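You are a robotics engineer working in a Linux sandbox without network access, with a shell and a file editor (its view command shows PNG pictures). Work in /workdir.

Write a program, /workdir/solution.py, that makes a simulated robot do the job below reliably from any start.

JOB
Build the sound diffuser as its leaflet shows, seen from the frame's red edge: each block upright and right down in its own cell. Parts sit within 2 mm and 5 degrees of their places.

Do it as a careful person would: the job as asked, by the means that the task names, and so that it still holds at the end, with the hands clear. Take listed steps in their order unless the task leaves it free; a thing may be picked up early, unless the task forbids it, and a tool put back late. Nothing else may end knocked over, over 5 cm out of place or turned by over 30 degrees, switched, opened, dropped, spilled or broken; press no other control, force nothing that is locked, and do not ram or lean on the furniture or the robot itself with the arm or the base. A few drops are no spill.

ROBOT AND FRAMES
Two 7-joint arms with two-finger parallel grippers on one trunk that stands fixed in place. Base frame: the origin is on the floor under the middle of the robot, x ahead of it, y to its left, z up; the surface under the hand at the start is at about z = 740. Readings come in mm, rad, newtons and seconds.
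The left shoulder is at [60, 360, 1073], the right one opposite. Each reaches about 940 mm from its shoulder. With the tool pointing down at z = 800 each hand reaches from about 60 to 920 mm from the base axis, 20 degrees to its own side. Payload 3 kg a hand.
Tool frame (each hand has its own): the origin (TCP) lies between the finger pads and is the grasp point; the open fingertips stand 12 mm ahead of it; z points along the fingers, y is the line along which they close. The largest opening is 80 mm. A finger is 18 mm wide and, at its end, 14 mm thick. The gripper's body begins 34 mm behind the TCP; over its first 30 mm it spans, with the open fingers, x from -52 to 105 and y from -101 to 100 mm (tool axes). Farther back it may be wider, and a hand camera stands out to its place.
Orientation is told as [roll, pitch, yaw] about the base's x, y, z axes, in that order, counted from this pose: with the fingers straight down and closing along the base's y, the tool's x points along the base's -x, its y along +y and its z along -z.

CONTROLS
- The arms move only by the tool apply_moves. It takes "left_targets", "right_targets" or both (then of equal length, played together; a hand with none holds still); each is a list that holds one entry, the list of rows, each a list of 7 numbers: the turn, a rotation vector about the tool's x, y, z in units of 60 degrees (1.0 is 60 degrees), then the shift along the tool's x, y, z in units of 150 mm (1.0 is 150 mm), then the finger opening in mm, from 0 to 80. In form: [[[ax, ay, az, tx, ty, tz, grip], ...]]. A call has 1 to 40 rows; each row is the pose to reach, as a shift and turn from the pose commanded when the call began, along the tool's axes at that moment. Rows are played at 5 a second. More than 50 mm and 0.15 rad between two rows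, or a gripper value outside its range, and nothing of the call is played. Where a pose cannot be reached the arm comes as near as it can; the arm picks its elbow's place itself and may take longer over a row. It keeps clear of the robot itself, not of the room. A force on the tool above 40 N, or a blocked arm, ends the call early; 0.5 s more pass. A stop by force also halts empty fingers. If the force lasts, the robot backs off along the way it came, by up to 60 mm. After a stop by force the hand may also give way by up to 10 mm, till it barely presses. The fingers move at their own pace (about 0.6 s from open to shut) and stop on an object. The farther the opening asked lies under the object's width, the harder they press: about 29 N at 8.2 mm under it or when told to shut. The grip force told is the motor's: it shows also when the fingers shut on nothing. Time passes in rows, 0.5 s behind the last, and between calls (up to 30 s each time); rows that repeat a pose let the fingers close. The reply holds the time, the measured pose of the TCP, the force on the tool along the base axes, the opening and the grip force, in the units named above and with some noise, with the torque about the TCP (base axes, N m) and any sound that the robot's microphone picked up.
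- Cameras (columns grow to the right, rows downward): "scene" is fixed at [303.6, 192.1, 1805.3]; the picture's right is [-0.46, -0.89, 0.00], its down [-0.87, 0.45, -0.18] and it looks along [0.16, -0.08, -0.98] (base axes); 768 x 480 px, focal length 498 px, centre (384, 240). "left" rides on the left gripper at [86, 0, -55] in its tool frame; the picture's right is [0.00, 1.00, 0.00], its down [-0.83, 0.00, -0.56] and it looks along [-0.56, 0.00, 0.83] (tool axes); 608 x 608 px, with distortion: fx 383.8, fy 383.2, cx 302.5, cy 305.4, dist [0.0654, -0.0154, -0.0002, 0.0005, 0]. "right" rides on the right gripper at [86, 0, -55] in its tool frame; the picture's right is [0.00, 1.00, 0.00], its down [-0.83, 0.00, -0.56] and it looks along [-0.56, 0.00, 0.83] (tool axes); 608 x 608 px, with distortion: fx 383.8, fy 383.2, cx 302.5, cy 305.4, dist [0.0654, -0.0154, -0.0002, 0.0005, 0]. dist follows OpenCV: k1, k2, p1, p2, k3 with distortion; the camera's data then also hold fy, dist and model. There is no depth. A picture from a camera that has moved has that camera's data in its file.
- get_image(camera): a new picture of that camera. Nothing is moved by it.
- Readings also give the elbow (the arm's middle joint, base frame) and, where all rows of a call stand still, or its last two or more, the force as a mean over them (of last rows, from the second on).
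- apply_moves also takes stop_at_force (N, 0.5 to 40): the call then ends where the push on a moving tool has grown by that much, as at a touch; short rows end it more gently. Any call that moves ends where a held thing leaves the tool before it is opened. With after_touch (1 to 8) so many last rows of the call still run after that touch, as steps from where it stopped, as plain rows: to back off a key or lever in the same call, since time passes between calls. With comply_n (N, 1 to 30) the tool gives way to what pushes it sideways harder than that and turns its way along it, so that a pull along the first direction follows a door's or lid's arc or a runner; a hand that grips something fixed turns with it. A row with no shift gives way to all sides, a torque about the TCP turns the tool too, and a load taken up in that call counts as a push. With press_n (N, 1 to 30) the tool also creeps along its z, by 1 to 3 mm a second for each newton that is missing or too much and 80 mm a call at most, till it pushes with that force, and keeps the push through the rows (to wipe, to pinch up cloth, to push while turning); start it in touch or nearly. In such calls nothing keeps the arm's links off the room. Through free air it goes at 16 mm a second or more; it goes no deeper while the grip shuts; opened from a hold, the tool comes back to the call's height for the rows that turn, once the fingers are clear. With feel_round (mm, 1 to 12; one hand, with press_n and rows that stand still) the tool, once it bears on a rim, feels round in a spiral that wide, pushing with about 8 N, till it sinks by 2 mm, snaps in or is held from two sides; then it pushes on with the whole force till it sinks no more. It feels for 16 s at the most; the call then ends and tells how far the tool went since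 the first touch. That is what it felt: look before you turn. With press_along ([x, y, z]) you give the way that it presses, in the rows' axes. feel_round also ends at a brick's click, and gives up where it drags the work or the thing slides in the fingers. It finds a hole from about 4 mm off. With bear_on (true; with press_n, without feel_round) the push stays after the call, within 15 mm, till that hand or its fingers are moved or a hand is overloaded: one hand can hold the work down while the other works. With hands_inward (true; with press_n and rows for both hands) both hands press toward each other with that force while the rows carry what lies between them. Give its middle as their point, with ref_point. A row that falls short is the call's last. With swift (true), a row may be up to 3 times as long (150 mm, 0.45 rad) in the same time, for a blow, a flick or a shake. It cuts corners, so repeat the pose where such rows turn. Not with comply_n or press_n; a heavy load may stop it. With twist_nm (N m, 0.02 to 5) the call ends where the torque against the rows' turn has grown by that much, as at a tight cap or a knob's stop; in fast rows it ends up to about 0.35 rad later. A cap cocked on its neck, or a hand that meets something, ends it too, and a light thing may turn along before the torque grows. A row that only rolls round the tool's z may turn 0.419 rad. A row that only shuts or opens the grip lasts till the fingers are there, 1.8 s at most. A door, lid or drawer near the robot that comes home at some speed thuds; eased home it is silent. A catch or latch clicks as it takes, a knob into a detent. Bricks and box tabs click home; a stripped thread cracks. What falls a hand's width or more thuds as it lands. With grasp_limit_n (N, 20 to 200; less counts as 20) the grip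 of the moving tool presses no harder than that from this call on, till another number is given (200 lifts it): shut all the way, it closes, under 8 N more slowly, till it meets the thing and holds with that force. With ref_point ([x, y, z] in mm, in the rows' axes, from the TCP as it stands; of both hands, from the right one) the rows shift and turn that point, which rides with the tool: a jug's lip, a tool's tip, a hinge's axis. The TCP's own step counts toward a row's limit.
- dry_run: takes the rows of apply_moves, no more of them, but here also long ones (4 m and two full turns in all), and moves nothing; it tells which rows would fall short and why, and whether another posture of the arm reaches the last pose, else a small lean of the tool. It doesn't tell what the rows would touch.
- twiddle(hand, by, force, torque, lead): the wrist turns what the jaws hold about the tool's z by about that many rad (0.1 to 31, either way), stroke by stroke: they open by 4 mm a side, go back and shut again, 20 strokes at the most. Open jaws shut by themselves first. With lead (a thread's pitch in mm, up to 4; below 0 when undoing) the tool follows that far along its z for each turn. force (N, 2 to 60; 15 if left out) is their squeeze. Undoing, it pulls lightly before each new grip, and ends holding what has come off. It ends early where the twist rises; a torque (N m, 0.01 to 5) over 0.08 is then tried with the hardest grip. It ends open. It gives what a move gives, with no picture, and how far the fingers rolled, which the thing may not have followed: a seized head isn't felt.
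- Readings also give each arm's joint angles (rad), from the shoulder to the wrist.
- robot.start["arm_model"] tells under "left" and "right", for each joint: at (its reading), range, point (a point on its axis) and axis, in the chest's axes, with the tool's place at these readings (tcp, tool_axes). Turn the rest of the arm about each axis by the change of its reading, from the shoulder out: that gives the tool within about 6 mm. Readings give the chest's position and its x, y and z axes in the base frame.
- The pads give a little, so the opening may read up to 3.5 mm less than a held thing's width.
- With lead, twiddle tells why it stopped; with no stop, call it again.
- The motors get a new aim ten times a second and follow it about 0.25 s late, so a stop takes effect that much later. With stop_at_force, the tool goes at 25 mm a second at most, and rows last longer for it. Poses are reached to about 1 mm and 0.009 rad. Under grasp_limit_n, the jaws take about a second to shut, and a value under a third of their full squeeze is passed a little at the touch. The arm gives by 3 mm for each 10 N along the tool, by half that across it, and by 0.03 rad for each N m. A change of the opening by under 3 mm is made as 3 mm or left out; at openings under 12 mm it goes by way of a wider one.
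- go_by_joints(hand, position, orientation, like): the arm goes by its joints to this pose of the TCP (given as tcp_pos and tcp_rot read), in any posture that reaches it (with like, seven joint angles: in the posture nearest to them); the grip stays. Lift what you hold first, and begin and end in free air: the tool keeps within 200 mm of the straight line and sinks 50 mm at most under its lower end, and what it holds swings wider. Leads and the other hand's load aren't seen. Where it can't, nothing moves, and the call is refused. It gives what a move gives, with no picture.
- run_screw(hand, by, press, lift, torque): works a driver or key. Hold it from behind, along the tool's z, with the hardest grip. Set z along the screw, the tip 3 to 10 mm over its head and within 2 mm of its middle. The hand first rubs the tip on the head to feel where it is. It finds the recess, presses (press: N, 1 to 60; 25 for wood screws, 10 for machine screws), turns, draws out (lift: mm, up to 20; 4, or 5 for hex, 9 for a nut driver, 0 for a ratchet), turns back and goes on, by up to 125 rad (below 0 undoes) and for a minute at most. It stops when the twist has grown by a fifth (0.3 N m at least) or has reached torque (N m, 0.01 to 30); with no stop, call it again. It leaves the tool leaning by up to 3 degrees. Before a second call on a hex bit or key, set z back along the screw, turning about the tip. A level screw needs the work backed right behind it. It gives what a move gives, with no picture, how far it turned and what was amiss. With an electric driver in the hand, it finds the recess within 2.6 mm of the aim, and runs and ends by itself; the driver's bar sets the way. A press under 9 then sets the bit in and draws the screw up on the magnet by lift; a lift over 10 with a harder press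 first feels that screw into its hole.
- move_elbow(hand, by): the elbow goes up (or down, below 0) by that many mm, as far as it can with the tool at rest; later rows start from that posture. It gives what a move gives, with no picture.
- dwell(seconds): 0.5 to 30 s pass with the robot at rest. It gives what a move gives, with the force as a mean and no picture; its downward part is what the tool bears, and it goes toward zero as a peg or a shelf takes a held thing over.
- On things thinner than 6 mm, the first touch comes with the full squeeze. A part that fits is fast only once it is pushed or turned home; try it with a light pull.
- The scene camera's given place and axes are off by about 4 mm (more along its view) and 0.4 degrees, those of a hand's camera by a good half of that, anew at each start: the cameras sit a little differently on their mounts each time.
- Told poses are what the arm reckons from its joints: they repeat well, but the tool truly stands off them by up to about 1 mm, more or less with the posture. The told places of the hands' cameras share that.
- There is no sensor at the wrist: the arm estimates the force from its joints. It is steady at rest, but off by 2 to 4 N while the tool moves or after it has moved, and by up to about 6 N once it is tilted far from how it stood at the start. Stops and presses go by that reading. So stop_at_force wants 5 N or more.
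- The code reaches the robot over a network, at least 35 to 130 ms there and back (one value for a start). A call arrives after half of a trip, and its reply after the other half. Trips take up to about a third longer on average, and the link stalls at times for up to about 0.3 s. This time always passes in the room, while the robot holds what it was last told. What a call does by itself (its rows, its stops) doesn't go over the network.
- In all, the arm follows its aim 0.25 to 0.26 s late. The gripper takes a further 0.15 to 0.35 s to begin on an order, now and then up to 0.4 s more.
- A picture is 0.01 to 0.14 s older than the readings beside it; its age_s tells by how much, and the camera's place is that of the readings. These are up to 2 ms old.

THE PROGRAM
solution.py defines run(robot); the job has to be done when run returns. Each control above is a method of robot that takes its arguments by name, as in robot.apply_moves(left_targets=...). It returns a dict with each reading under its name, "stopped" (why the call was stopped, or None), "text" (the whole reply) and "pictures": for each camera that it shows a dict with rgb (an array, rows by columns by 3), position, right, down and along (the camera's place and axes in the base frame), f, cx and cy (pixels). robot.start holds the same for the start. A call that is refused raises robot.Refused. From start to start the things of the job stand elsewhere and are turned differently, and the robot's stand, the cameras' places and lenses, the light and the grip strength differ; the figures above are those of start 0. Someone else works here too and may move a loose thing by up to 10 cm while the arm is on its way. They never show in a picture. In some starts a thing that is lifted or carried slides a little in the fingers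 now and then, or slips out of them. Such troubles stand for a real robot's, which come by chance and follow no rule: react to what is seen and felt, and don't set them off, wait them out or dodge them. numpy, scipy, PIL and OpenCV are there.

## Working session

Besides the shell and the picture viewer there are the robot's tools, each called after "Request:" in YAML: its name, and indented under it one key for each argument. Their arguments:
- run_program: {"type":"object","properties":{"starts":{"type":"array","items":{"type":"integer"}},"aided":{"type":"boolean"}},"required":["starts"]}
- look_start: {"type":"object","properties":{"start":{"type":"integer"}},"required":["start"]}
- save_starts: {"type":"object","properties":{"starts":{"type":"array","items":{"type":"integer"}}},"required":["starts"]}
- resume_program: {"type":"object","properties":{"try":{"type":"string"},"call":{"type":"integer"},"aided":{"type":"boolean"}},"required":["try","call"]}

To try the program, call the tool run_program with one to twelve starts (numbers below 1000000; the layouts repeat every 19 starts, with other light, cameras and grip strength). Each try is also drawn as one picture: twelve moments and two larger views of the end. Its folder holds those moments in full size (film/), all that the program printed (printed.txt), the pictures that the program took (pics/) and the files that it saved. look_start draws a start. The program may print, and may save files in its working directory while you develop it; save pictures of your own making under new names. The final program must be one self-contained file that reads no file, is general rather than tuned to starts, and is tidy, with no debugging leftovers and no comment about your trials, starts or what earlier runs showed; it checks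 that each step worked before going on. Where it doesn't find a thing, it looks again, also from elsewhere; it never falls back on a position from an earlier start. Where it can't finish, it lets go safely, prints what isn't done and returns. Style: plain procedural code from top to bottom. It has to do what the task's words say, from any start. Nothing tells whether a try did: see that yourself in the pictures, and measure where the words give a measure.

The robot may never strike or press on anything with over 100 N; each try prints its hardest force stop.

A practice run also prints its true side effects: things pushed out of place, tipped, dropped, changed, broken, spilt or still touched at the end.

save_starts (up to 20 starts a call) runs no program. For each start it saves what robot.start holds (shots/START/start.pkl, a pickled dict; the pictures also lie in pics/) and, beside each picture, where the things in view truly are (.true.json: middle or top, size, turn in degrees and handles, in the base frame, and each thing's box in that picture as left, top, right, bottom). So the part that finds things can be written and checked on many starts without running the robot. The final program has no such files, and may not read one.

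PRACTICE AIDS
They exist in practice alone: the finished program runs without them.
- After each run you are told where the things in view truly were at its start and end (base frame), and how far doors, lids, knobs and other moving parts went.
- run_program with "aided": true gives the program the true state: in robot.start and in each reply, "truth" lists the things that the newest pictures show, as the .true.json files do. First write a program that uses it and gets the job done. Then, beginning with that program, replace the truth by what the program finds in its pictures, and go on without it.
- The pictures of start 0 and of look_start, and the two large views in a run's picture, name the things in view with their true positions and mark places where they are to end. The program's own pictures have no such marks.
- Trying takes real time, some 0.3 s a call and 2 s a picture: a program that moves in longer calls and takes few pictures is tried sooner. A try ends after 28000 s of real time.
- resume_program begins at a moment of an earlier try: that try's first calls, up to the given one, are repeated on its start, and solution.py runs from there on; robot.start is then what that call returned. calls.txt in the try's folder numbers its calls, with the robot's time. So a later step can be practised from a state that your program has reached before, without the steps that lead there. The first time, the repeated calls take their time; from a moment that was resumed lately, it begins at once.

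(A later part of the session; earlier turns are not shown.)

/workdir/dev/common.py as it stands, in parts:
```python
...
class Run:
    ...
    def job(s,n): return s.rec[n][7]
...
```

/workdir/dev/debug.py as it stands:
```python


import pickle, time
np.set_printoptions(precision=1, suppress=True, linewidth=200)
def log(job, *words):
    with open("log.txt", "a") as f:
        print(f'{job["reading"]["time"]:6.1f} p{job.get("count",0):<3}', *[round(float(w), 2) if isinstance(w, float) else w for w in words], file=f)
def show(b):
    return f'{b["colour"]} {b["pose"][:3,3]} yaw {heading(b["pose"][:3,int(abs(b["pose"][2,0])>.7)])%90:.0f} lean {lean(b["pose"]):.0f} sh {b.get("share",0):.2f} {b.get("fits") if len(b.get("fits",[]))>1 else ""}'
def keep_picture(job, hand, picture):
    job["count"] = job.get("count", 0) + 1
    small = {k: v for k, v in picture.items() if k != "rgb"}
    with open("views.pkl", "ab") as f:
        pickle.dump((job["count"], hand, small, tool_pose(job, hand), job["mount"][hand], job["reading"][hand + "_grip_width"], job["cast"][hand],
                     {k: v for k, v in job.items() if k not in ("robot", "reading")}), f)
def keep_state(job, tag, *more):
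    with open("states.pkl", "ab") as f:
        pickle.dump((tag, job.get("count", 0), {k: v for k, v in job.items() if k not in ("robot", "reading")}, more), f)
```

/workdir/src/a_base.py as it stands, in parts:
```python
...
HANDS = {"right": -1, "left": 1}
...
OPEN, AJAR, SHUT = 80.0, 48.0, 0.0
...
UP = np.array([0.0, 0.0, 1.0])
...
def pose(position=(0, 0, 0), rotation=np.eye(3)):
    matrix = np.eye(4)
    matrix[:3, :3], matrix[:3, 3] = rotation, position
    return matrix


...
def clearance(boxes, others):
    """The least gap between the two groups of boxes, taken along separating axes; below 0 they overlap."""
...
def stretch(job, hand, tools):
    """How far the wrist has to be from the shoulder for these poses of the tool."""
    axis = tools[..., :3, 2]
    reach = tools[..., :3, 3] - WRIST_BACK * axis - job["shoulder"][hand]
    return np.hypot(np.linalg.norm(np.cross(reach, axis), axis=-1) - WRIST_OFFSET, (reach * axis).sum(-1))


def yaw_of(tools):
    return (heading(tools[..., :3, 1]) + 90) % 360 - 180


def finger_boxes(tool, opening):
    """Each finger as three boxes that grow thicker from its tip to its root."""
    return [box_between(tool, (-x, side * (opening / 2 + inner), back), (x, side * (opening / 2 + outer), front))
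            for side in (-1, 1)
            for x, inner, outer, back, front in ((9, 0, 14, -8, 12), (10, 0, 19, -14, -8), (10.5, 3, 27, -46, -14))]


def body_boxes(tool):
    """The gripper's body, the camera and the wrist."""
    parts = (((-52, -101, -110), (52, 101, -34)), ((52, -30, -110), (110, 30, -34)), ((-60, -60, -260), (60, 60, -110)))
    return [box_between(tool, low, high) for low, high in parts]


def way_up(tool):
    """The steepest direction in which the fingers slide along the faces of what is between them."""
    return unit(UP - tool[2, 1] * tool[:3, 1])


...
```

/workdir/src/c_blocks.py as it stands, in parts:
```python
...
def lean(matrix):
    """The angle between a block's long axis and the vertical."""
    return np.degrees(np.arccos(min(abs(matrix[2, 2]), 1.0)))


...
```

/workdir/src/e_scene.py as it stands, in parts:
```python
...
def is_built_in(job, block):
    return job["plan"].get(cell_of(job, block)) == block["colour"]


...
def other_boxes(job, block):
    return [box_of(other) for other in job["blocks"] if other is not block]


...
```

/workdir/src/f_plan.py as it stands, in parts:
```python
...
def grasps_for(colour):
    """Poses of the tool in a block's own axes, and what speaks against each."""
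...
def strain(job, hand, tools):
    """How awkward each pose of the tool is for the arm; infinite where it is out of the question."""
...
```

```bash
cd /workdir; cat src/g_act.py src/h_run.py; cat dev/t19.py dev/t20.py dev/common.py
```

```text
# ---------------------------------------------------------------- taking and setting down

def is_holding(job, hand):
    return abs(job["reading"][hand + "_grip_width"] - SIDE) < 4


def feel_to(job, hand, goals, step=20.0):
    """Moves slowly and stops at a touch. Tells whether the tool arrived without one."""
    return move(job, hand, goals, step, stop_at_force=TOUCH)


def let_go(job, hand):
    """Opens the fingers, unless they have shut on nothing, and rises clear of everything."""
    if job["reading"][hand + "_grip_width"] > 5:
        set_grip(job, hand, AJAR)
    job["held"] = None
    move(job, hand, [raised(job["aim"][hand], [], free_level(job))])


def look_again(job, hand, block):
    """Measures a block anew from where the hand is. Tells whether it is still there, as far as can be seen."""
    view = take_view(job, hand)
    if colour_share([view], block, hiding_boxes(job, block)) is None:
        log(job, "  hidden")  #DBG
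        return True
    seen = refit(job, block, [view], (10, 6, 4, 2.5, 2))
    log(job, "  look", show(seen), seen["pose"][:3, 3] - block["pose"][:3, 3])  #DBG
    if seen["share"] < 0.45:
        keep_state(job, "look", block)  #DBG
        forget(job, block)
        return False
    block.update(seen)
    return True


def take(job, hand, block, grasp):
    """Goes down to the block and grips it, looking before each step. Gives its pose in the tool's axes, or None."""
    planned = block["pose"]
    job["grip"][hand] = AJAR
    if not travel(job, hand, planned @ grasp, []):
        job["failed"].append(planned @ grasp)
        return None
    for attempt in range(5):
        if not look_again(job, hand, block) or distance(block["pose"], planned) > 8 or angle_between(block["pose"], planned) > 12:
            return None
        tool, wanted = tool_pose(job, hand), block["pose"] @ grasp
        if attempt and distance(tool, wanted) < 1 + attempt / 2 and angle_between(tool, wanted) < 2:
            set_grip(job, hand, SHUT)
            log(job, "  grip", job["reading"][hand + "_grip_width"], job["reading"][hand + "_grip_force"], (np.linalg.inv(tool) @ wanted)[:3, 3])  #DBG
            if is_holding(job, hand):
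                return pose((np.linalg.inv(tool) @ wanted)[:3, 3] * [1, 0, 1]) @ np.linalg.inv(grasp)
            break
        if not feel_to(job, hand, [wanted @ np.linalg.inv(tool) @ job["aim"][hand]]):
            job["failed"].append(wanted)
            break
    forget(job, block)
    return None


def measure_hold(job, hand, block, hold):
    """The block's pose in the tool's axes, and the view that shows it.

    The block is taken to have slid or swung in the fingers only where that fits the picture clearly better.
    """
    view, half, others = take_view(job, hand), half_size(block["colour"]), hiding_boxes(job, block)
    across, lengthwise = np.abs(hold[1, :3]) > 0.7, np.arange(3) == np.abs(hold[2, :3]).argmax()
    matrix, share = fit_box([view], view["tool"] @ hold, half, others, np.r_[np.where(lengthwise, 0.05, 1), np.where(across, 0.01, 0.005)])
    first = share  #DBG
    for swing, sink in itertools.product((0, -6, 6, -14, 14, -25, 25, -40, 40, -55, 55), (0, 5, 10, 15)):
        guess = shifted(view["tool"] @ pose(rotation=turn("y", swing)) @ hold, -sink * UP)
        other, other_share = fit_box([view], guess, half, others, np.r_[np.where(across, 0.5, 5), np.where(across, 0.1, 0.01)], (10, 6, 4, 2.5, 2))
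        if other_share - 0.12 > max(share, 0.3):
            matrix, share = other, other_share - 0.12
        if share > 0.65:
            break
    seen = np.linalg.inv(view["tool"]) @ matrix
    log(job, "  hold", first, "SLID" if share != first else "", other_share, swing, sink, seen[:3, 3] - hold[:3, 3], Rotation.from_matrix(seen[:3, :3] @ hold[:3, :3].T).as_rotvec(degrees=True))  #DBG
    return seen, view


def line_up(job, hand, block, hold, goal):
    """Brings the block's foot to where it is in the goal pose, making up for what the arm lags behind.

    Each correction ends going down, as the way into the cell does, so that the lag stays the same.
    """
    foot = [0, 0, -np.sign(goal[2, 2]) * HEIGHT[block["colour"]] / 2]
    aim = goal @ np.linalg.inv(hold)
    for _ in range(4):
        if not feel_to(job, hand, [shifted(aim, 5 * UP), aim], 3.0):
            break
        error = (apply(goal, foot) - apply(tool_pose(job, hand) @ hold, foot)) * [1, 1, 0]
        log(job, "    line up", error)  #DBG
        if np.abs(error).max() < 0.45:
            break
        aim = shifted(aim, 0.8 * error)


def lower(job, hand, hold, goal):
    """Lowers the held block till it bears. Tells whether it is then as far down as the goal."""
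    for _ in range(2):
        feel_to(job, hand, [shifted(job["aim"][hand], (goal[2, 3] - 9 - (job["aim"][hand] @ hold)[2, 3]) * UP)], 2.5)
        above = (tool_pose(job, hand) @ hold)[2, 3] - goal[2, 3]
        log(job, "  down", (tool_pose(job, hand) @ hold)[:3, 3] - goal[:3, 3], job["reading"][hand + "_ft_force"])  #DBG
        if not 2 < above < CELL_DEPTH - 3:
            break
    return above <= 2 and is_holding(job, hand)


def set_down(job, hand, block, hold, goal):
    """Carries the held block to the goal and lowers it till it rests there. Tells whether it does, and the hold.

    A block that lands on the cell's rim is lifted and tried again a little to the side.
    """
    half = half_size(block["colour"])
    in_cell = cell_of(job, {**block, "pose": goal}) is not None
    if not travel(job, hand, goal @ np.linalg.inv(hold), [(hold, half)]) or not is_holding(job, hand):
        return False, hold
    hold, view = measure_hold(job, hand, block, hold)
    if not has_room(job, block, goal, np.linalg.inv(hold), -2.0) or not travel(job, hand, goal @ np.linalg.inv(hold), [(hold, half)]):
        return False, hold
    rim, target = CELL_DEPTH * in_cell, goal
    for offset in SEARCH_OFFSETS if in_cell else SEARCH_OFFSETS[:2]:
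        feel_to(job, hand, [shifted(target, (rim + 7) * UP) @ np.linalg.inv(hold)])
        if not is_holding(job, hand):
            break
        hold, view = measure_hold(job, hand, block, hold)
        if in_cell:
            frame, share = fit_frame(view, job["frame"], other_boxes(job, block) + [(view["tool"] @ hold, half)])
            target = frame @ np.linalg.inv(job["frame"]) @ goal if share > 0.3 else goal
            log(job, "  frame", round(share, 2), target[:3, 3] - goal[:3, 3], offset)  #DBG
            line_up(job, hand, block, hold, shifted(target, [*offset, rim + 2]))
        if not is_holding(job, hand):
            break
        if lower(job, hand, hold, target):
            return True, hold
        move(job, hand, [shifted(job["aim"][hand], 7 * UP)])
    return False, hold


def transfer_block(job, hand, block, grasp, goal):
    """Moves one block to its goal and checks that it stands there. One that can't be set down there goes back."""
    job["hand"] = hand
    hold = take(job, hand, block, grasp)
    if hold is not None:
        job["held"], origin = block, block["pose"]
        done, hold = set_down(job, hand, block, hold, goal)
        if not done and is_holding(job, hand):
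            job["failed"].append(goal @ grasp)
            goal = origin
            done, hold = set_down(job, hand, block, hold, goal)
        if not done and is_holding(job, hand):
            feel_to(job, hand, [shifted(job["aim"][hand], -200 * UP)])
        let_go(job, hand)
        block["pose"], block["times moved"] = goal, block.get("times moved", 0) + 1
        if not done:
            forget(job, block)
        elif look_again(job, hand, block) and is_near_cube(block) and lean(origin) > 4:
            look_from_above(job, block)
    else:
        let_go(job, hand)


# ---------------------------------------------------------------- the job

def build(job):
    """Does the leaflet's steps in their order. Gives the reason why it couldn't go on, or None."""
    if not find_frame(job):
        return "the frame wasn't found"
    if not read_leaflet(job):
        return "the leaflet's plan couldn't be read"
    survey(job)
    just_surveyed = True
    for _ in range(4 * len(CELLS)):
        wanted = {job["plan"][cell] for cell in open_cells(job)}
        colour = next((colour for colour in HEIGHT if colour in wanted), None)
        transfer = colour and next_transfer(job, colour)
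        known = len(job["blocks"])
        if transfer:
            log(job, "TRANSFER", transfer[0], show(transfer[1]), "grasp", transfer[2][:3, 3], "yaw", round(yaw_of(transfer[1]["pose"] @ transfer[2])), "tilt", round(lean(transfer[2])), "to", cell_of(job, {**transfer[1], "pose": transfer[3]}) or (transfer[3][:3, 3], round(lean(transfer[3]))), round(yaw_of(transfer[3] @ transfer[2])))  #DBG
            transfer_block(job, *transfer)
        elif just_surveyed:
            return colour and f"no {colour} block was found that a hand can take and set in"
        just_surveyed = not transfer or len(job["blocks"]) < known
        if just_surveyed:
            survey(job)
    return "too many moves failed"


def run(robot):
    job = {"robot": robot, "reading": robot.start, "hand": "left", "held": None, "plan": {},
           "blocks": [], "ground": [], "fixtures": [], "failed": []}
    job["shoulder"] = {hand: np.add(robot.start["chest position"], robot.start["arm_model"][hand]["point"][0]) for hand in HANDS}
    job["correction"] = {hand: np.eye(4) for hand in HANDS}
    job["aim"] = {hand: tool_pose(job, hand) for hand in HANDS}
    job["grip"] = {hand: OPEN for hand in HANDS}
    job["mount"] = {hand: np.linalg.inv(job["aim"][hand]) @ camera_pose(robot.start["pictures"][hand]) for hand in HANDS}
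    job["cast"] = {hand: np.zeros(3) for hand in HANDS}
    trouble = build(job)
    for hand in HANDS:
        park(job, hand)
    if trouble:
        print(f"Not finished: {trouble}. Cells still to fill, as (row from the red edge, column from the right):", open_cells(job))
    else:
        print("The diffuser is built.")
# offline planner from a logged job state
from common import *
import common
class Rb:
    def dry_run(s,**k): return {'text':'every row is in reach'}
common.make_room_for=lambda *a:None
R=Run(sys.argv[1]); job=R.job(int(sys.argv[2])); job['robot']=Rb(); job['held']=None
for n in range(int(sys.argv[3]) if len(sys.argv)>3 else 30):
    wanted={job['plan'][c] for c in open_cells(job)}
    if not wanted: break
    colour=next(c for c in HEIGHT if c in wanted); tr=next_transfer(job,colour)
    if tr is None: print('STUCK',colour); break
    h,b,g,goal=tr; cell=cell_of(job,{**b,'pose':goal})
    print(f"{h[0]}:{colour[:2]}/{b['colour'][:2]} d{HEIGHT[b['colour']]/2-abs(g[2,3]):.0f} t{lean(g):.0f} y{yaw_of(b['pose']@g):.0f}>{yaw_of(goal@g):.0f} {cell or (goal[:3,3].round(),lean(goal).round())}",end=' | ')
    b['pose']=goal; b['times moved']=b.get('times moved',0)+1; job['hand']=h
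from common import *
import common
class Rb:
    def dry_run(s,**k): return {'text':'every row is in reach'}
common.make_room_for=lambda *a:None
R=Run(sys.argv[1])
for n in map(int,sys.argv[2:]):
  job=R.job(n); job['robot']=Rb(); job['held']=None
  print(n,job['fixtures'][0][0][:3,3],job['fixtures'][0][0][:3,2])
  W=into_cells(job,'white'); b,goals,_=W[0]; G,C=grasps_for('white')
  def why(h,place,g):
    t=place@g
    if not np.isfinite(strain(job,h,t)): return 'strain%d'%stretch(job,h,pose(70*UP)@t)
    L=[pose(z*way_up(t)) for z in (0,15,35,70,120)]
    f=[p for l in L for p in finger_boxes(l@t,AJAR)]; bd=[p for l in L for p in body_boxes(l@t)]
    return 'blk%.0f gr%.0f fix%.0f'%(clearance(f+bd,other_boxes(job,b)),clearance(f+bd,job['ground']),clearance(bd,job['fixtures']))
  for h in HANDS:
    print(h,'take',[(round(yaw_of(b['pose']@g)),round(lean(g)),why(h,b['pose'],g)) for g in G if (b['pose']@g)[2,2]<-.99 and abs(g[2,3])>15])
    print(h,'put',[(round(yaw_of(goals[0]@g)),round(lean(g)),why(h,goals[0],g)) for g in G if (goals[0]@g)[2,2]<-.95 and abs(g[2,3])>15 and abs(yaw_of(goals[0]@g))<150])
import sys,pickle,time,glob,json,os
import numpy as np
src=''.join(open(f).read() for f in sorted(glob.glob('/workdir/src/*.py')))+open('/workdir/dev/debug.py').read()
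exec(compile(src,'all','exec'))
np.set_printoptions(precision=2,suppress=True,linewidth=170)
def log(job,*w): print(*w)
def keep_state(*a): pass
def truth(start):
    T={}
    for t in json.load(open(f'/workdir/shots/{start%19}/pics/000_scene.true.json'))['things']:
        T[tuple(t['centre'])]=t
    return [(t['name'].split()[0],pose(t['centre'],turn('z',t['yaw'])),t['tilt']) for t in T.values()]
def old(start,tags=('survey',)):
    D=pickle.load(open(glob.glob(f'/workdir/runs/00[56]_start{start}/pics.pkl')[0],'rb'))
    cast={h:colour_cast([make_view(p,tool,D[h][1],80,[0,0,0]) for tag,hh,p,tool,_ in D['pics'] if tag=='cal' and hh==h],D[h][0]) for h in HANDS}
    return D,[make_view(p,D['right'][0]@np.linalg.inv(D[h][0])@tool,D[h][1],80,cast[h]) for tag,h,p,tool,_ in D['pics'] if tag in tags]
def records(path):
    out=[]
    with open(path,'rb') as f:
        while True:
            try: out.append(pickle.load(f))
            except EOFError: return out
class Run:
    def __init__(s,name):
        s.dir=glob.glob(f'/workdir/runs/{name}')[0]; s.rec={r[0]:r for r in records(s.dir+'/views.pkl')}
        s.files=[f for f in sorted(glob.glob(s.dir+'/pics/*.png'),key=lambda f:int(os.path.basename(f).split('_')[0])) if not os.path.basename(f).startswith('000')]
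        s.states=records(s.dir+'/states.pkl') if os.path.exists(s.dir+'/states.pkl') else []
    def view(s,n):
        _,h,p,tool,mount,w,cast,_=s.rec[n]
        return make_view({**p,'rgb':cv2.imread(s.files[n-1])[:,:,::-1]},tool,mount,w,cast)
    def job(s,n): return s.rec[n][7]
def draw(v,blocks,gamma=.7):
    im=(255*(np.clip(v['rgb'],0,255)/255)**gamma).astype(np.uint8)[:,:,::-1].copy()
    for b in blocks:
        o,_,_=box_edges(*box_of(b),v['camera'][:3,3],2)
        for u in project(v,apply(b['pose'],o)): cv2.circle(im,tuple(np.round(u).astype(int).tolist()),0,(0,255,255),-1)
    return im
```

```bash
cd /workdir; cat src/b_frame.py src/c_blocks.py src/d_leaflet.py; cat dev/debug.py dev/build.sh
```

```text
# ---------------------------------------------------------------- the frame

def spot_frame(view):
    """The frame's rough pose from one picture, by matching its lattice seen from above; or None."""
    step = 1.5
    under = view["camera"][:2, 3]
    grid = plane_grid(under - [300, 480], under + [480, 480], TABLE_Z + MAT_THICKNESS + FRAME_HEIGHT, step)
    top = sample(view["log"][..., 0].copy(), project(view, grid))
    ridges = np.clip(top - cv2.GaussianBlur(top, (0, 0), 2.0), -0.15, 0.15)
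    patch = plane_grid((-165, -165), (165.1, 165.1), 0.0, step)
    best = (0, None, None)
    for yaw in range(-90, 90, 2):
        local = np.abs(patch @ turn("z", yaw))[..., :2]
        from_divider = np.abs((local - [0.5 * PITCH * (ROWS % 2), 0.5 * PITCH * (COLUMNS % 2)] + PITCH / 2) % PITCH - PITCH / 2)
        wood = ((from_divider < DIVIDER / 2 + 0.3) | (local > FRAME_HALF - RIM)).any(-1) & (local < FRAME_HALF).all(-1)
        wood = cv2.GaussianBlur(wood.astype(np.float32), (0, 0), 0.7)
        template = wood - cv2.GaussianBlur(wood, (0, 0), 2.0)
        match = cv2.filter2D(ridges, -1, template / np.abs(template).sum(), borderType=cv2.BORDER_CONSTANT)
        if match.max() > best[0]:
            best = (match.max(), grid[np.unravel_index(match.argmax(), match.shape)], yaw)
    strength, middle, yaw = best
    if strength < 0.03:
        return None
    frames = [pose(middle, turn("z", yaw + flip)) for flip in (0, 180)]
    strip = np.array([[RIM / 2 - FRAME_HALF[0], y, 0] for y in range(-40, 41, 4)])
    colours = [sample(view["log"], project(view, apply(frame, strip))) for frame in frames]
    redness = [np.median(colour[:, 0] - colour[:, 1]) for colour in colours]
    return frames[int(np.argmax(redness))] if max(redness) > 0.5 and max(redness) > min(redness) + 0.15 else None


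def frame_edges():
    """Points on the edges of the frame's top, with the edges' directions and their darker sides."""
    edges = []
    for outward in np.array([[1.0, 0, 0], [-1, 0, 0], [0, 1, 0], [0, -1, 0]]):
        along = np.cross(UP, outward)
        half = np.r_[FRAME_HALF, 0]
        edges += [(outward * half + share * along * half, along, outward) for share in np.linspace(-0.95, 0.95, 24)]
        edges += [(cell_middle(cell) + (outward + share * along) * (PITCH - DIVIDER) / 2, along, -outward)
                  for cell in CELLS for share in (-0.55, 0, 0.55)]
    return [np.array(column) for column in zip(*edges)]


def match_frame(view, frame, boxes, reach):
    """The frame's edges that the view shows: own points, pixels, normals; and how many were looked for."""
    own, along, outward = frame_edges()
    points, rotation = apply(frame, own), frame[:3, :3]
    pixels, normals, strength = find_edges(view, points, along @ rotation.T, reach, outward @ rotation.T)
    in_sight = ~hidden(view, points, boxes)
    keep = in_sight & (strength > 0.08)
    return own[keep], pixels[keep], normals[keep], in_sight.sum()


def fit_frame(view, frame, boxes):
    """The frame's pose as this view has it, and the share of edges that fit."""
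    return fit_edges([view], frame, lambda view, placed, reach: match_frame(view, placed, boxes, reach),
                     [1, 1, 0.3, 0.001, 0.001, 0.003], (5, 3, 2))


def calibrate(views, frame, mount):
    """Fits the frame's pose and the camera's mount to several views. Also gives the share of edges that fit."""
    spread = np.r_[[50, 50, 3, 0.002, 0.002, 1], [3] * 3, [0.007] * 3, ([0.3] * 3 + [0.001] * 3) * len(views)]
    x = np.zeros(len(spread))

    def camera(x, k):
        return views[k]["tool"] @ nudge(x[12 + 6 * k:18 + 6 * k]) @ mount @ nudge(x[6:12])

    def residuals(x):
        placed = frame @ nudge(x[:6])
        return np.concatenate([((project(views[k], apply(placed, own), camera(x, k)) - pixels) * normals).sum(1)
                               for k, (own, pixels, normals, _) in enumerate(matches)] + [x / spread])

    for reach in (10, 7, 4, 2.5, 2):
        matches = [match_frame({**view, "camera": camera(x, k)}, frame @ nudge(x[:6]), [], reach) for k, view in enumerate(views)]
        count = sum(len(match[0]) for match in matches)
        x = solve(residuals, x, count, max(0.4, reach / 5))
    share = (np.abs(residuals(x)[:count]) < 1).sum() / max(sum(match[3] for match in matches), 1)
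    return frame @ nudge(x[:6]), mount @ nudge(x[6:12]), share


def colour_cast(views, frame):
    """The camera's colour cast as log gains, taken from the bare wood of the frame's rim."""
    rim = np.array([[x, y * (FRAME_HALF[1] - RIM / 2), 0] for x in range(-60, 61, 4) for y in (-1, 1)]
                   + [[FRAME_HALF[0] - RIM / 2, y, 0] for y in range(-120, 121, 4)])
    points = apply(frame, rim)
    wood = np.concatenate([sample(view["log"], project(view, points))[~hidden(view, points, [])] for view in views])
    wood = wood[wood[:, 1] >= np.median(wood[:, 1])]
    return np.median(wood - wood[:, 1:2], 0) - [0.24, 0, -0.48]


# ---------------------------------------------------------------- finding blocks

def half_size(colour):
    return np.array([SIDE, SIDE, HEIGHT[colour]]) / 2


def box_of(block):
    return block["pose"], half_size(block["colour"])


def lean(matrix):
    """The angle between a block's long axis and the vertical."""
    return np.degrees(np.arccos(min(abs(matrix[2, 2]), 1.0)))


def colour_shares(log_rgb):
    """How much each pixel looks like each block colour, from 0 to 1, in the order of HEIGHT."""
    def ramp(value, zero, one):
        return np.clip((value - zero) / (one - zero), 0, 1)

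    red, blue = log_rgb[..., 0] - log_rgb[..., 1], log_rgb[..., 2] - log_rgb[..., 1]
    ruddy, warm, light = red + blue / 2, red - blue, log_rgb.max(-1)
    reddish = ramp(ruddy, 0.07, 0.14) * ramp(ruddy, 0.55, 0.42)
    return np.stack([ramp(ruddy, -0.18, -0.1) * ramp(ruddy, 0.16, 0.1) * ramp(warm, 0.75, 0.6) * ramp(blue, -0.03, -0.1) * ramp(light, 3.5, 3.9),
                     reddish * ramp(warm, 0.9, 1.1),
                     ramp(blue - red, -0.2, -0.07) * ramp(blue, -0.2, -0.1) * ramp(red, -0.55, -0.4),
                     reddish * ramp(warm, 1.25, 1.1) * ramp(warm, 0.4, 0.5) * ramp(light, 5.45, 5.25)], -1).astype(np.float32)


def colour_map(view):
    if "colours" not in view:
        view["colours"] = colour_shares(cv2.GaussianBlur(view["log"], (0, 0), 1.0))
    return view["colours"]


def box_edges(box, half, eye, spacing=5.0):
    """Points on those rounded edges of a box that face the eye, in the box's own frame.

    Gives the points, their directions, and which of them lie on the outline.
    """
    eye = apply(np.linalg.inv(box), eye)
    points, along, outline = [], [], []
    for axis, first, second in itertools.product(range(3), (-1, 1), (-1, 1)):
        direction, normal_a, normal_b = np.roll(np.eye(3), -axis, 0) * [[1], [first], [second]]
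        faces = int(eye @ normal_a > half @ abs(normal_a)) + int(eye @ normal_b > half @ abs(normal_b))
        if faces:
            core = (normal_a + normal_b) * (half - BEVEL)
            bulge = unit(normal_a + normal_b if faces == 2 else np.cross(direction, eye - core))
            steps = np.linspace(4 - half[axis], half[axis] - 4, int(2 * half[axis] / spacing))
            points += list(core + BEVEL * bulge * np.sign(bulge @ core) + steps[:, None] * direction)
            along += [direction] * len(steps)
            outline += [faces == 1] * len(steps)
    return np.array(points).reshape(-1, 3), np.array(along).reshape(-1, 3), np.array(outline, bool)


def match_box(view, box, half, others, reach):
    """The box's edges that the view shows: own points, pixels, weighted normals; and how many were looked for."""
    own, along, outline = box_edges(box, half, view["camera"][:3, 3])
    in_sight = ~hidden(view, apply(box, own), others)
    own, along, outline = own[in_sight], along[in_sight], outline[in_sight]
    pixels, normals, strength = find_edges(view, apply(box, own), along @ box[:3, :3].T, reach)
    keep = strength > 0.05
    weights = np.where(outline, 1.0, 0.5) * np.minimum(strength / 0.15, 1)
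    return own[keep], pixels[keep], (normals * weights[:, None])[keep], len(own)


def fit_box(views, box, half, others, spread, reaches=(6, 4, 2.5, 2)):
    """The box's pose as the views have it, and the share of edges that fit. The other boxes may hide it in part."""
    views = [view for view in views if not hidden(view, apply(box, body_points(half, 0)), others).all()]
    return fit_edges(views, box, lambda view, placed, reach: match_box(view, placed, half, others, reach), spread, reaches)


def short_axis(view, box, half, others):
    """Which axis of a near cube is its short one, from the sides of its top face in a view from straight above."""
    own, pixels, normals, _ = match_box(view, box, half, others, 7)
    vertical = np.abs(box[2, :3]).argmax()
    on_top = own[:, vertical] * np.sign(box[2, vertical]) > half[vertical] - 3
    sides = 2 * half
    for axis, sign in itertools.product(set(range(3)) - {vertical}, (-1, 1)):
        edge = on_top & (sign * own[:, axis] > half[axis] - 3)
        if edge.any():
            model, wider = (project(view, apply(box, own[edge] + step * sign * np.eye(3)[axis])) for step in (0, 1))
            sides[axis] += np.median(((pixels[edge] - model) * normals[edge]).sum(1) / ((wider - model) * normals[edge]).sum(1))
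    sides[vertical] = np.delete(sides, vertical).max() - 1
    return sides.argmin(), sides  #DBG
    return sides.argmin()


def snap_to_edges(views, box, half, others):
    """The box, shifted sideways and turned about the vertical to where the views show most of its edges."""
    shifts = plane_grid((-18, -18), (19, 19), 0.0, 3.0).reshape(-1, 3)
    turns = [pose(box[:3, 3], turn("z", yaw) @ box[:3, :3]) for yaw in np.arange(-45, 45, 7.5)]
    scores = np.zeros((len(turns), len(shifts)))
    for view in views:
        if hidden(view, box[None, :3, 3], [])[0]:
            continue
        slopes = [cv2.Sobel(view["rgb"], -1, *order) / view["level"] for order in ((1, 0), (0, 1))]
        edges = cv2.GaussianBlur(np.minimum(np.linalg.norm(np.concatenate(slopes, -1), axis=-1), 1.5), (0, 0), 1.5)
        for score, turned in zip(scores, turns):
            points = apply(turned, box_edges(turned, half, view["camera"][:3, 3])[0])
            seen = sample(edges, project(view, points + shifts[:, None]))
            score += (seen * ~hidden(view, points, others)).mean(1)
    k, n = np.unravel_index(scores.argmax(), scores.shape)
    return shifted(turns[k], shifts[n])


def body_points(half, inset):
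    """Points along a box's edges and on its faces, drawn in by inset."""
    steps = [np.linspace(-1, 1, count) for count in (3, 3, max(3, int(half[2] / 9)))]
    grid = np.array(list(itertools.product(*steps)))
    return grid[np.abs(grid).max(1) > 0.99] * (half - inset)


def colour_share(views, block, others):
    """The share of the block's visible body that shows its colour, or None if too little of it is in sight."""
    points = apply(block["pose"], body_points(half_size(block["colour"]), 4))
    channel = list(HEIGHT).index(block["colour"])
    seen = np.concatenate([sample(colour_map(view), project(view, points))[~hidden(view, points, others), channel] for view in views])
    return seen.mean() if len(seen) >= 10 else None


def colour_hull(views, low, high, known):
    """For each colour and each 4 mm cube of the space, how well the views agree that a new block fills it."""
    grid = np.stack([plane_grid(low, high, z, 4.0) for z in np.arange(low[2], high[2], 4.0)], 2).astype(np.float32)
    total, count = np.zeros(grid.shape[:3] + (4,), np.float32), np.zeros(grid.shape[:3] + (4,), np.float32)
    for view in views:
        shares = colour_map(view)
        clear = np.ones(shares.shape[:2], np.float32)
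        for box, half in [(box, half + 3) for box, half in finger_boxes(view["tool"], view["opening"])] + known:
            corners = apply(box, body_points(half, -1))
            if ((corners - view["camera"][:3, 3]) @ view["camera"][:3, 2]).min() > 10:
                cv2.fillConvexPoly(clear, cv2.convexHull(project(view, corners).astype(np.int32)), 0)
        bare = 1 - np.minimum(shares.sum(-1, keepdims=True), 1)
        pixels = project(view, grid, view["camera"].astype(np.float32))
        total += sample((shares - 1.5 * bare) * clear[..., None], pixels)
        count += sample((0.3 + 0.7 * np.maximum(shares, bare)) * clear[..., None], pixels)
    return total / np.maximum(count, 2.0)


def hull_guesses(hull, low, colour, rotations, heights, count):
    """The poses in which a block of this colour fills the hull best, best first."""
    field = np.pad(hull[..., list(HEIGHT).index(colour)], 20, constant_values=-0.3)
    cubes = np.argwhere(field > 0.3)
    if heights is None:
        cubes = cubes[np.argsort(-cv2.blur(field, (7, 7))[tuple(cubes.T)])[:2500]]
    else:
        cubes = cubes[np.isin(cubes[:, 2], np.round((np.array(heights) - low[2]) / 4) + 20)]
    if not len(cubes):
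        return []
    strides = np.array(field.strides) // field.itemsize
    inner, outer = body_points(half_size(colour), 3), body_points(half_size(colour), -7)
    starts, flat, filled = cubes @ strides, field.ravel(), np.maximum(field, 0).ravel()
    scores = np.array([flat[starts[:, None] + np.round(inner @ rotation.T / 4).astype(int) @ strides].mean(1)
                       - 0.5 * filled[starts[:, None] + np.round(outer @ rotation.T / 4).astype(int) @ strides].mean(1)
                       for rotation in rotations])
    guesses = []
    while len(guesses) < count and scores.max() > 0.1:
        k, n = np.unravel_index(scores.argmax(), scores.shape)
        guesses.append(pose(low + (cubes[n] - 20) * 4.0, rotations[k]))
        scores[:, np.linalg.norm(cubes - cubes[n], axis=1) < 5] = 0
    return guesses


# ---------------------------------------------------------------- the leaflet

def plan_in_outline(view, corners):
    """Reads the plan inside four corners, the first two at the ends of the red edge. Gives it, or None."""
    own = FRAME_HALF * [[-1, 1], [-1, -1], [1, -1], [1, 1]]
    flat = cv2.undistortPoints(((corners - view["centre"]) / view["focal"])[:, None], np.eye(3), view["distortion"])[:, 0]
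    homography = cv2.getPerspectiveTransform(np.float32(own), np.float32(flat))

    def colours(points):
        rays = np.c_[points[:, :2], np.ones(len(points))] @ homography.T
        return sample(view["log"], project(view, 100 * rays / rays[:, 2:], np.eye(4)))

    strip = colours(np.array([[RIM / 2 - FRAME_HALF[0], y] for y in range(-35, 36, 5)]))
    patch = plane_grid((-11, -11), (12, 12), 0.0, 5.5).reshape(-1, 3)
    shares = np.array([colour_shares(colours(cell_middle(cell) + patch)).mean(0) for cell in CELLS])
    ranked = np.sort(shares, 1)
    if np.median(strip[:, 0] - strip[:, 1]) < 0.45 or (ranked[:, -1] - ranked[:, -2]).min() < 0.3:
        return None
    plan = {cell: list(HEIGHT)[k] for cell, k in zip(CELLS, shares.argmax(1))}
    rays = unit(np.c_[flat, np.ones(4)] @ view["camera"][:3, :3].T)
    return (plan, view["camera"][:3, 3], rays) if set(plan.values()) == set(HEIGHT) else None


def plan_in_view(view):
    """Finds the leaflet's plan as a coloured or dark quadrangle on paper. Gives its colours, the eye and the corners' rays."""
    smooth = cv2.GaussianBlur(view["log"], (0, 0), 0.7)
    warm = smooth[..., 0] - smooth[..., 2]
    dark = cv2.morphologyEx(smooth[..., 2], cv2.MORPH_BLACKHAT, np.ones((121, 121), np.uint8))
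    for ink, opening in itertools.product((warm > 0.55, warm > 0.45, warm > 0.65, dark > 0.35, dark > 0.5, dark > 0.7), (1, 3)):
        ink = cv2.morphologyEx(np.uint8(ink), cv2.MORPH_OPEN, np.ones((opening, opening), np.uint8))
        for contour in cv2.findContours(ink, cv2.RETR_LIST, cv2.CHAIN_APPROX_SIMPLE)[0]:
            if cv2.contourArea(contour) < 2500:
                continue
            hull = cv2.convexHull(contour, clockwise=True)
            corners = cv2.approxPolyDP(hull, 0.02 * cv2.arcLength(hull, True), True).reshape(-1, 2).astype(np.float32)
            if len(corners) == 4 and cv2.contourArea(contour) > 0.9 * cv2.contourArea(hull):
                for first in range(4):
                    reading = plan_in_outline(view, np.roll(corners, first, 0))
                    if reading:
                        return reading
    return None


def leaflet_box(first, second):
    """A wide slab behind the leaflet's face, from the plan's corners in two views."""
    corners = []
    for ray_a, ray_b in zip(first[2], second[2]):
        lengths = np.linalg.lstsq(np.c_[ray_a, -ray_b], second[1] - first[1], rcond=None)[0]
        corners.append(first[1] + lengths[0] * ray_a)
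    across = unit((corners[0] + corners[3] - corners[1] - corners[2]) * [1, 1, 0])
    normal = unit(np.cross(corners[2] + corners[3] - corners[0] - corners[1], across))
    face = pose(np.mean(corners, 0), np.c_[np.cross(across, normal), across, normal])
    return face @ pose([100, 0, -40]), np.array([180.0, 450.0, 46.0])


import pickle, time
np.set_printoptions(precision=1, suppress=True, linewidth=200)
def log(job, *words):
    with open("log.txt", "a") as f:
        print(f'{job["reading"]["time"]:6.1f} p{job.get("count",0):<3}', *[round(float(w), 2) if isinstance(w, float) else w for w in words], file=f)
def show(b):
    return f'{b["colour"]} {b["pose"][:3,3]} yaw {heading(b["pose"][:3,int(abs(b["pose"][2,0])>.7)])%90:.0f} lean {lean(b["pose"]):.0f} sh {b.get("share",0):.2f} {b.get("fits") if len(b.get("fits",[]))>1 else ""}'
def keep_picture(job, hand, picture):
    job["count"] = job.get("count", 0) + 1
    small = {k: v for k, v in picture.items() if k != "rgb"}
    with open("views.pkl", "ab") as f:
        pickle.dump((job["count"], hand, small, tool_pose(job, hand), job["mount"][hand], job["reading"][hand + "_grip_width"], job["cast"][hand],
                     {k: v for k, v in job.items() if k not in ("robot", "reading")}), f)
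def keep_state(job, tag, *more):
    with open("states.pkl", "ab") as f:
        pickle.dump((tag, job.get("count", 0), {k: v for k, v in job.items() if k not in ("robot", "reading")}, more), f)
#!/bin/bash
cd /workdir
if [ "$1" = final ]; then cat src/*.py | grep -v '#DBG$' > solution.py; else cat src/*.py dev/debug.py $1 > solution.py; fi
python3 -c "import ast;ast.parse(open('/workdir/solution.py').read())" && wc -l solution.py
```

```bash
cd /workdir; cat dev/t15.py; python3 dev/t15.py 018_start12 59 60 93 69; ls runs/018_start12 | head -20; grep -v "^ *[0-9.]* p[0-9]*    " runs/018_start12/log.txt | head -30 | cut -c1-160
```

```text
from common import *
R=Run(sys.argv[1])
print([(s[0],s[1],s[3] if s[0]=='survey' else '') for s in R.states])
ims=[draw(R.view(n),R.job(n)['blocks']) for n in map(int,sys.argv[2:])]
while len(ims)%3: ims.append(ims[0]*0)
cv2.imwrite('/workdir/tmp/a.png',cv2.resize(np.vstack([np.hstack(ims[i:i+3]) for i in range(0,len(ims),3)]),None,fx=.8,fy=.8,interpolation=cv2.INTER_AREA))
[('survey', 17, (6,)), ('survey', 39, (6,)), ('survey', 48, (14,)), ('survey', 58, (22,)), ('survey', 77, (6,)), ('survey', 93, (6,))]
calls.txt
film
film.png
log.txt
pics
printed.txt
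solution.py
states.pkl
views.pkl
  15.6 p5   calibrated right [665.8 -80.4 772.7] [ 0.  -0.  -0.1] 0.95
  32.3 p9   calibrated left [665.4 -80.2 773.1] [-0.  -0.  -0.2] 0.96
  40.9 p10  leaflet right -110 0 blorwhblorbrorbrblwhbrorwhblorbrwhbl
  42.3 p11  leaflet right -30 0 blorwhblorbrorbrblwhbrorwhblorbrwhbl
  58.1 p17  mat (np.float64(-230.0), np.float64(-318.0), np.float64(318.0))
  78.5 p21  survey 6 {'white': 0, 'orange': 0, 'blue': 0, 'brown': 0}
  78.5 p21  TRANSFER right white [ 466.7 -160.   768.9] yaw 47 lean 0 sh 0.86  grasp [ 0.  0. 11.] yaw -43 tilt 0 to (0, 2) 0
  99.7 p25  move ended right stopped in row 10 (right hand): the force on the tool changed by as much as [0.4 0.  8.5] 0.15
 102.0 p26  TRANSFER right white [477.7  53.4 768.9] yaw 10 lean 0 sh 0.88  grasp [ 0.  0. 11.] yaw 100 tilt 8 to (1, 3) 0
 126.3 p30  move ended right stopped in row 9 (right hand): the force on the tool changed by as much as  [ 0.2 -0.1  9. ] 0.13
 128.6 p31  TRANSFER right white [459.3 196.2 768.9] yaw 18 lean 0 sh 0.83  grasp [ 0.  0. 16.] yaw 18 tilt 0 to (2, 4) 0
 144.7 p33  move ended right stopped in row 25 (right hand): the held thing left the tool; the commanded [-0.1  0.1 -0.2] 0.27
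 175.9 p40  survey 6 {'white': 1, 'orange': 0, 'blue': 0, 'brown': 0}
 227.3 p50  survey 14 {'white': 1, 'orange': 0, 'blue': 0, 'brown': 0}
 275.9 p59  survey 22 {'white': 0, 'orange': 0, 'blue': 0, 'brown': 0}
 275.9 p59  TRANSFER right white [ 485.6 -277.6  768.9] yaw 90 lean 0 sh 0.90  grasp [ 0.  0. 16.] yaw 0 tilt 0 to (array([475.6, -62.8, 768.9]), 0) 0
 295.4 p63  move ended right stopped in row 6 (right hand): the force on the tool changed by as much as  [0.3 0.1 9. ] 0.13
 298.2 p64  TRANSFER right white [475.6 -62.6 768.9] yaw 90 lean 0 sh 1.00  grasp [ 0.  0. 16.] yaw 0 tilt 30 to (2, 0) 90
 319.4 p68  move ended right stopped in row 9 (right hand): the force on the tool changed by as much as  [0.2 0.  8.8] 0.16
 325.9 p69  TRANSFER left brown [710.5 117.5 810.9] yaw 3 lean 0 sh 0.97  grasp [ 0.  0. 49.] yaw 3 tilt 0 to (array([475.6, -62.8, 810.9]), 0) 0
 337.0 p71  move ended left stopped in row 8 (left hand): the held thing left the tool; the commanded p [206.9 159.5   0.5] 2.92
 353.6 p77  survey 6 {'white': 0, 'orange': 0, 'blue': 0, 'brown': 0}
 358.2 p77  TRANSFER left brown [708.3 117.2 810.9] yaw 3 lean 0 sh 0.96  grasp [ 0.  0. 49.] yaw 3 tilt 0 to (array([475.6, -62.8, 810.9]), 0) 0
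 377.7 p81  move ended left stopped in row 6 (left hand): the force on the tool changed by as much as w [ 0.3 -0.8  8.7] 0.17
 380.1 p82  TRANSFER left blue [635.3 117.4 796.9] yaw 0 lean 0 sh 0.93  grasp [ 0.  0. 35.] yaw 0 tilt 0 to (array([ 475.3, -187.8,  796.9]), 0) 0
 400.7 p86  move ended left stopped in row 7 (left hand): the force on the tool changed by as much as w [-0.2 -0.1  8.9] 0.38
 420.5 p93  survey 6 {'white': 0, 'orange': 0, 'blue': 0, 'brown': 0}
```

View /workdir/tmp/a.png

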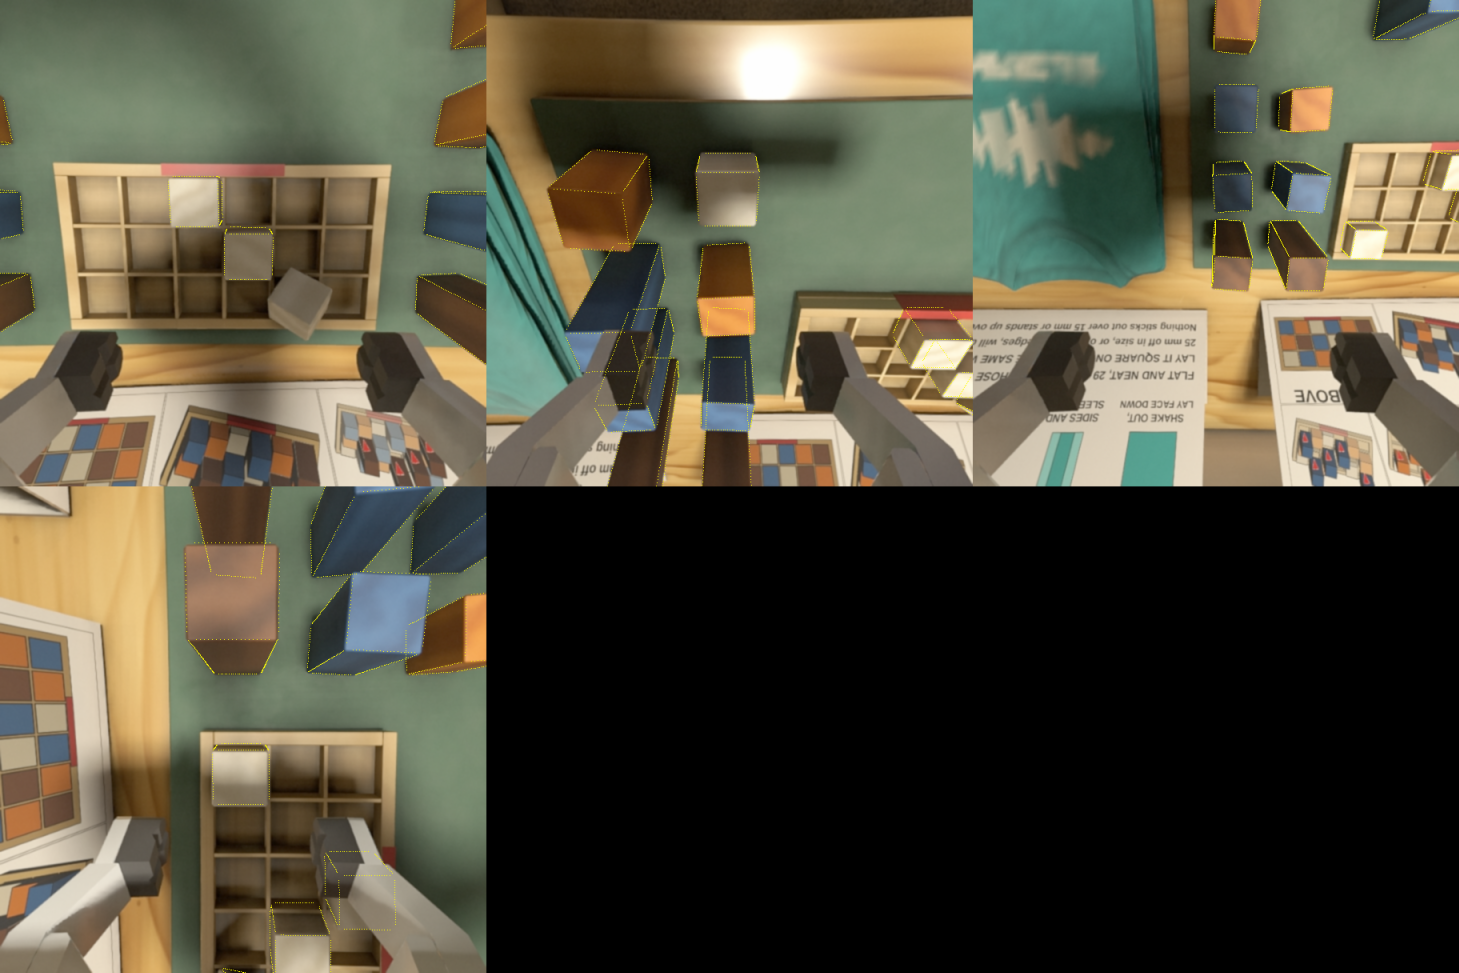

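```bash
cd /workdir; cat > dev/t21.py <<'EOF'
from common import *
import common
class Rb:
    def dry_run(s,**k): return {'text':'every row is in reach'}
common.make_room_for=lambda *a:None
R=Run(sys.argv[1]); job=R.job(int(sys.argv[2])); job['robot']=Rb(); job['held']=None
b=[b for b in job['blocks'] if b['colour']==sys.argv[3] and not is_built_in(job,b)][0]
print(b['pose'], job['fixtures'][0])
G,C=grasps_for(b['colour'])
for h in HANDS:
  for g in G:
    t=b['pose']@g
    if t[2,2]>-.4: continue
    L=[pose(z*way_up(t)) for z in (0,15,35,70,120)]
    f=[p for l in L for p in finger_boxes(l@t,AJAR)]; bd=[p for l in L for p in body_boxes(l@t)]
    s=strain(job,h,t)
    if np.isfinite(s): print(h,g[:3,3],'yaw %.0f tilt %.0f'%(yaw_of(t),lean(t)),'strain %.1f %d'%(s,stretch(job,h,pose(70*UP)@t)),'blk%.0f gr%.0f fix%.0f'%(clearance(f+bd,other_boxes(job,b)),clearance(f+bd,job['ground']),clearance(bd,job['fixtures'])))
EOF
cd dev; python3 t21.py 018_start12 92 white | head -70
```

```text
[[  0.7    0.36   0.62 705.9 ]
 [  0.1    0.81  -0.58 -18.05]
 [ -0.71   0.46   0.53 791.14]
 [  0.     0.     0.     1.  ]] (array([[   0.48,   -0.03,   -0.88,  931.01],
       [   0.02,    1.  ,   -0.03, -212.32],
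       [   0.88,    0.  ,    0.48,  869.24],
       [   0.  ,    0.  ,    0.  ,    1.  ]]), array([180., 450.,  46.]))
right [0. 0. 7.] yaw -24 tilt 46 strain 13.4 684 blk-3 gr-28 fix35
right [ 0.  0. 11.] yaw -24 tilt 46 strain 13.6 686 blk-1 gr-25 fix34
right [ 0.  0. 16.] yaw -24 tilt 46 strain 13.7 688 blk2 gr-21 fix33
right [0. 0. 7.] yaw -24 tilt 36 strain 7.0 638 blk-5 gr-16 fix53
right [ 0.  0. 11.] yaw -24 tilt 36 strain 7.1 639 blk-2 gr-13 fix52
right [ 0.  0. 16.] yaw -24 tilt 36 strain 7.3 641 blk1 gr-11 fix50
right [-6.  0.  4.] yaw -24 tilt 29 strain 5.3 592 blk-12 gr-5 fix72
right [-6.  0. 10.] yaw -24 tilt 29 strain 5.3 594 blk-8 gr-2 fix71
right [-6.  0.  4.] yaw -24 tilt 28 strain 5.2 562 blk-21 gr-4 fix87
right [-6.  0. 10.] yaw -24 tilt 28 strain 5.2 564 blk-18 gr-1 fix86
right [-12.   0.  13.] yaw -24 tilt 28 strain 5.2 560 blk-12 gr5 fix91
right [-7.  0.  0.] yaw -24 tilt 35 strain 6.2 543 blk-28 gr-13 fix106
right [-7.  0.  0.] yaw -24 tilt 57 strain 9.9 535 blk-28 gr-46 fix136
right [-7.  0.  0.] yaw -24 tilt 45 strain 7.9 535 blk-28 gr-27 fix121
right [-7.  0.  0.] yaw -24 tilt 45 strain 7.9 535 blk-28 gr-27 fix121
left [-6.  0.  4.] yaw -24 tilt 28 strain 7.3 654 blk-21 gr-4 fix87
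left [-6.  0. 10.] yaw -24 tilt 28 strain 7.7 659 blk-18 gr-1 fix86
left [-12.   0.  13.] yaw -24 tilt 28 strain 7.6 658 blk-12 gr5 fix91
left [-7.  0.  0.] yaw -24 tilt 35 strain 6.2 603 blk-28 gr-13 fix106
left [-7.  0.  0.] yaw -24 tilt 57 strain 9.9 550 blk-28 gr-46 fix136
left [-7.  0.  0.] yaw -24 tilt 45 strain 7.9 568 blk-28 gr-27 fix121
left [-7.  0.  0.] yaw -24 tilt 45 strain 7.9 568 blk-28 gr-27 fix121
```

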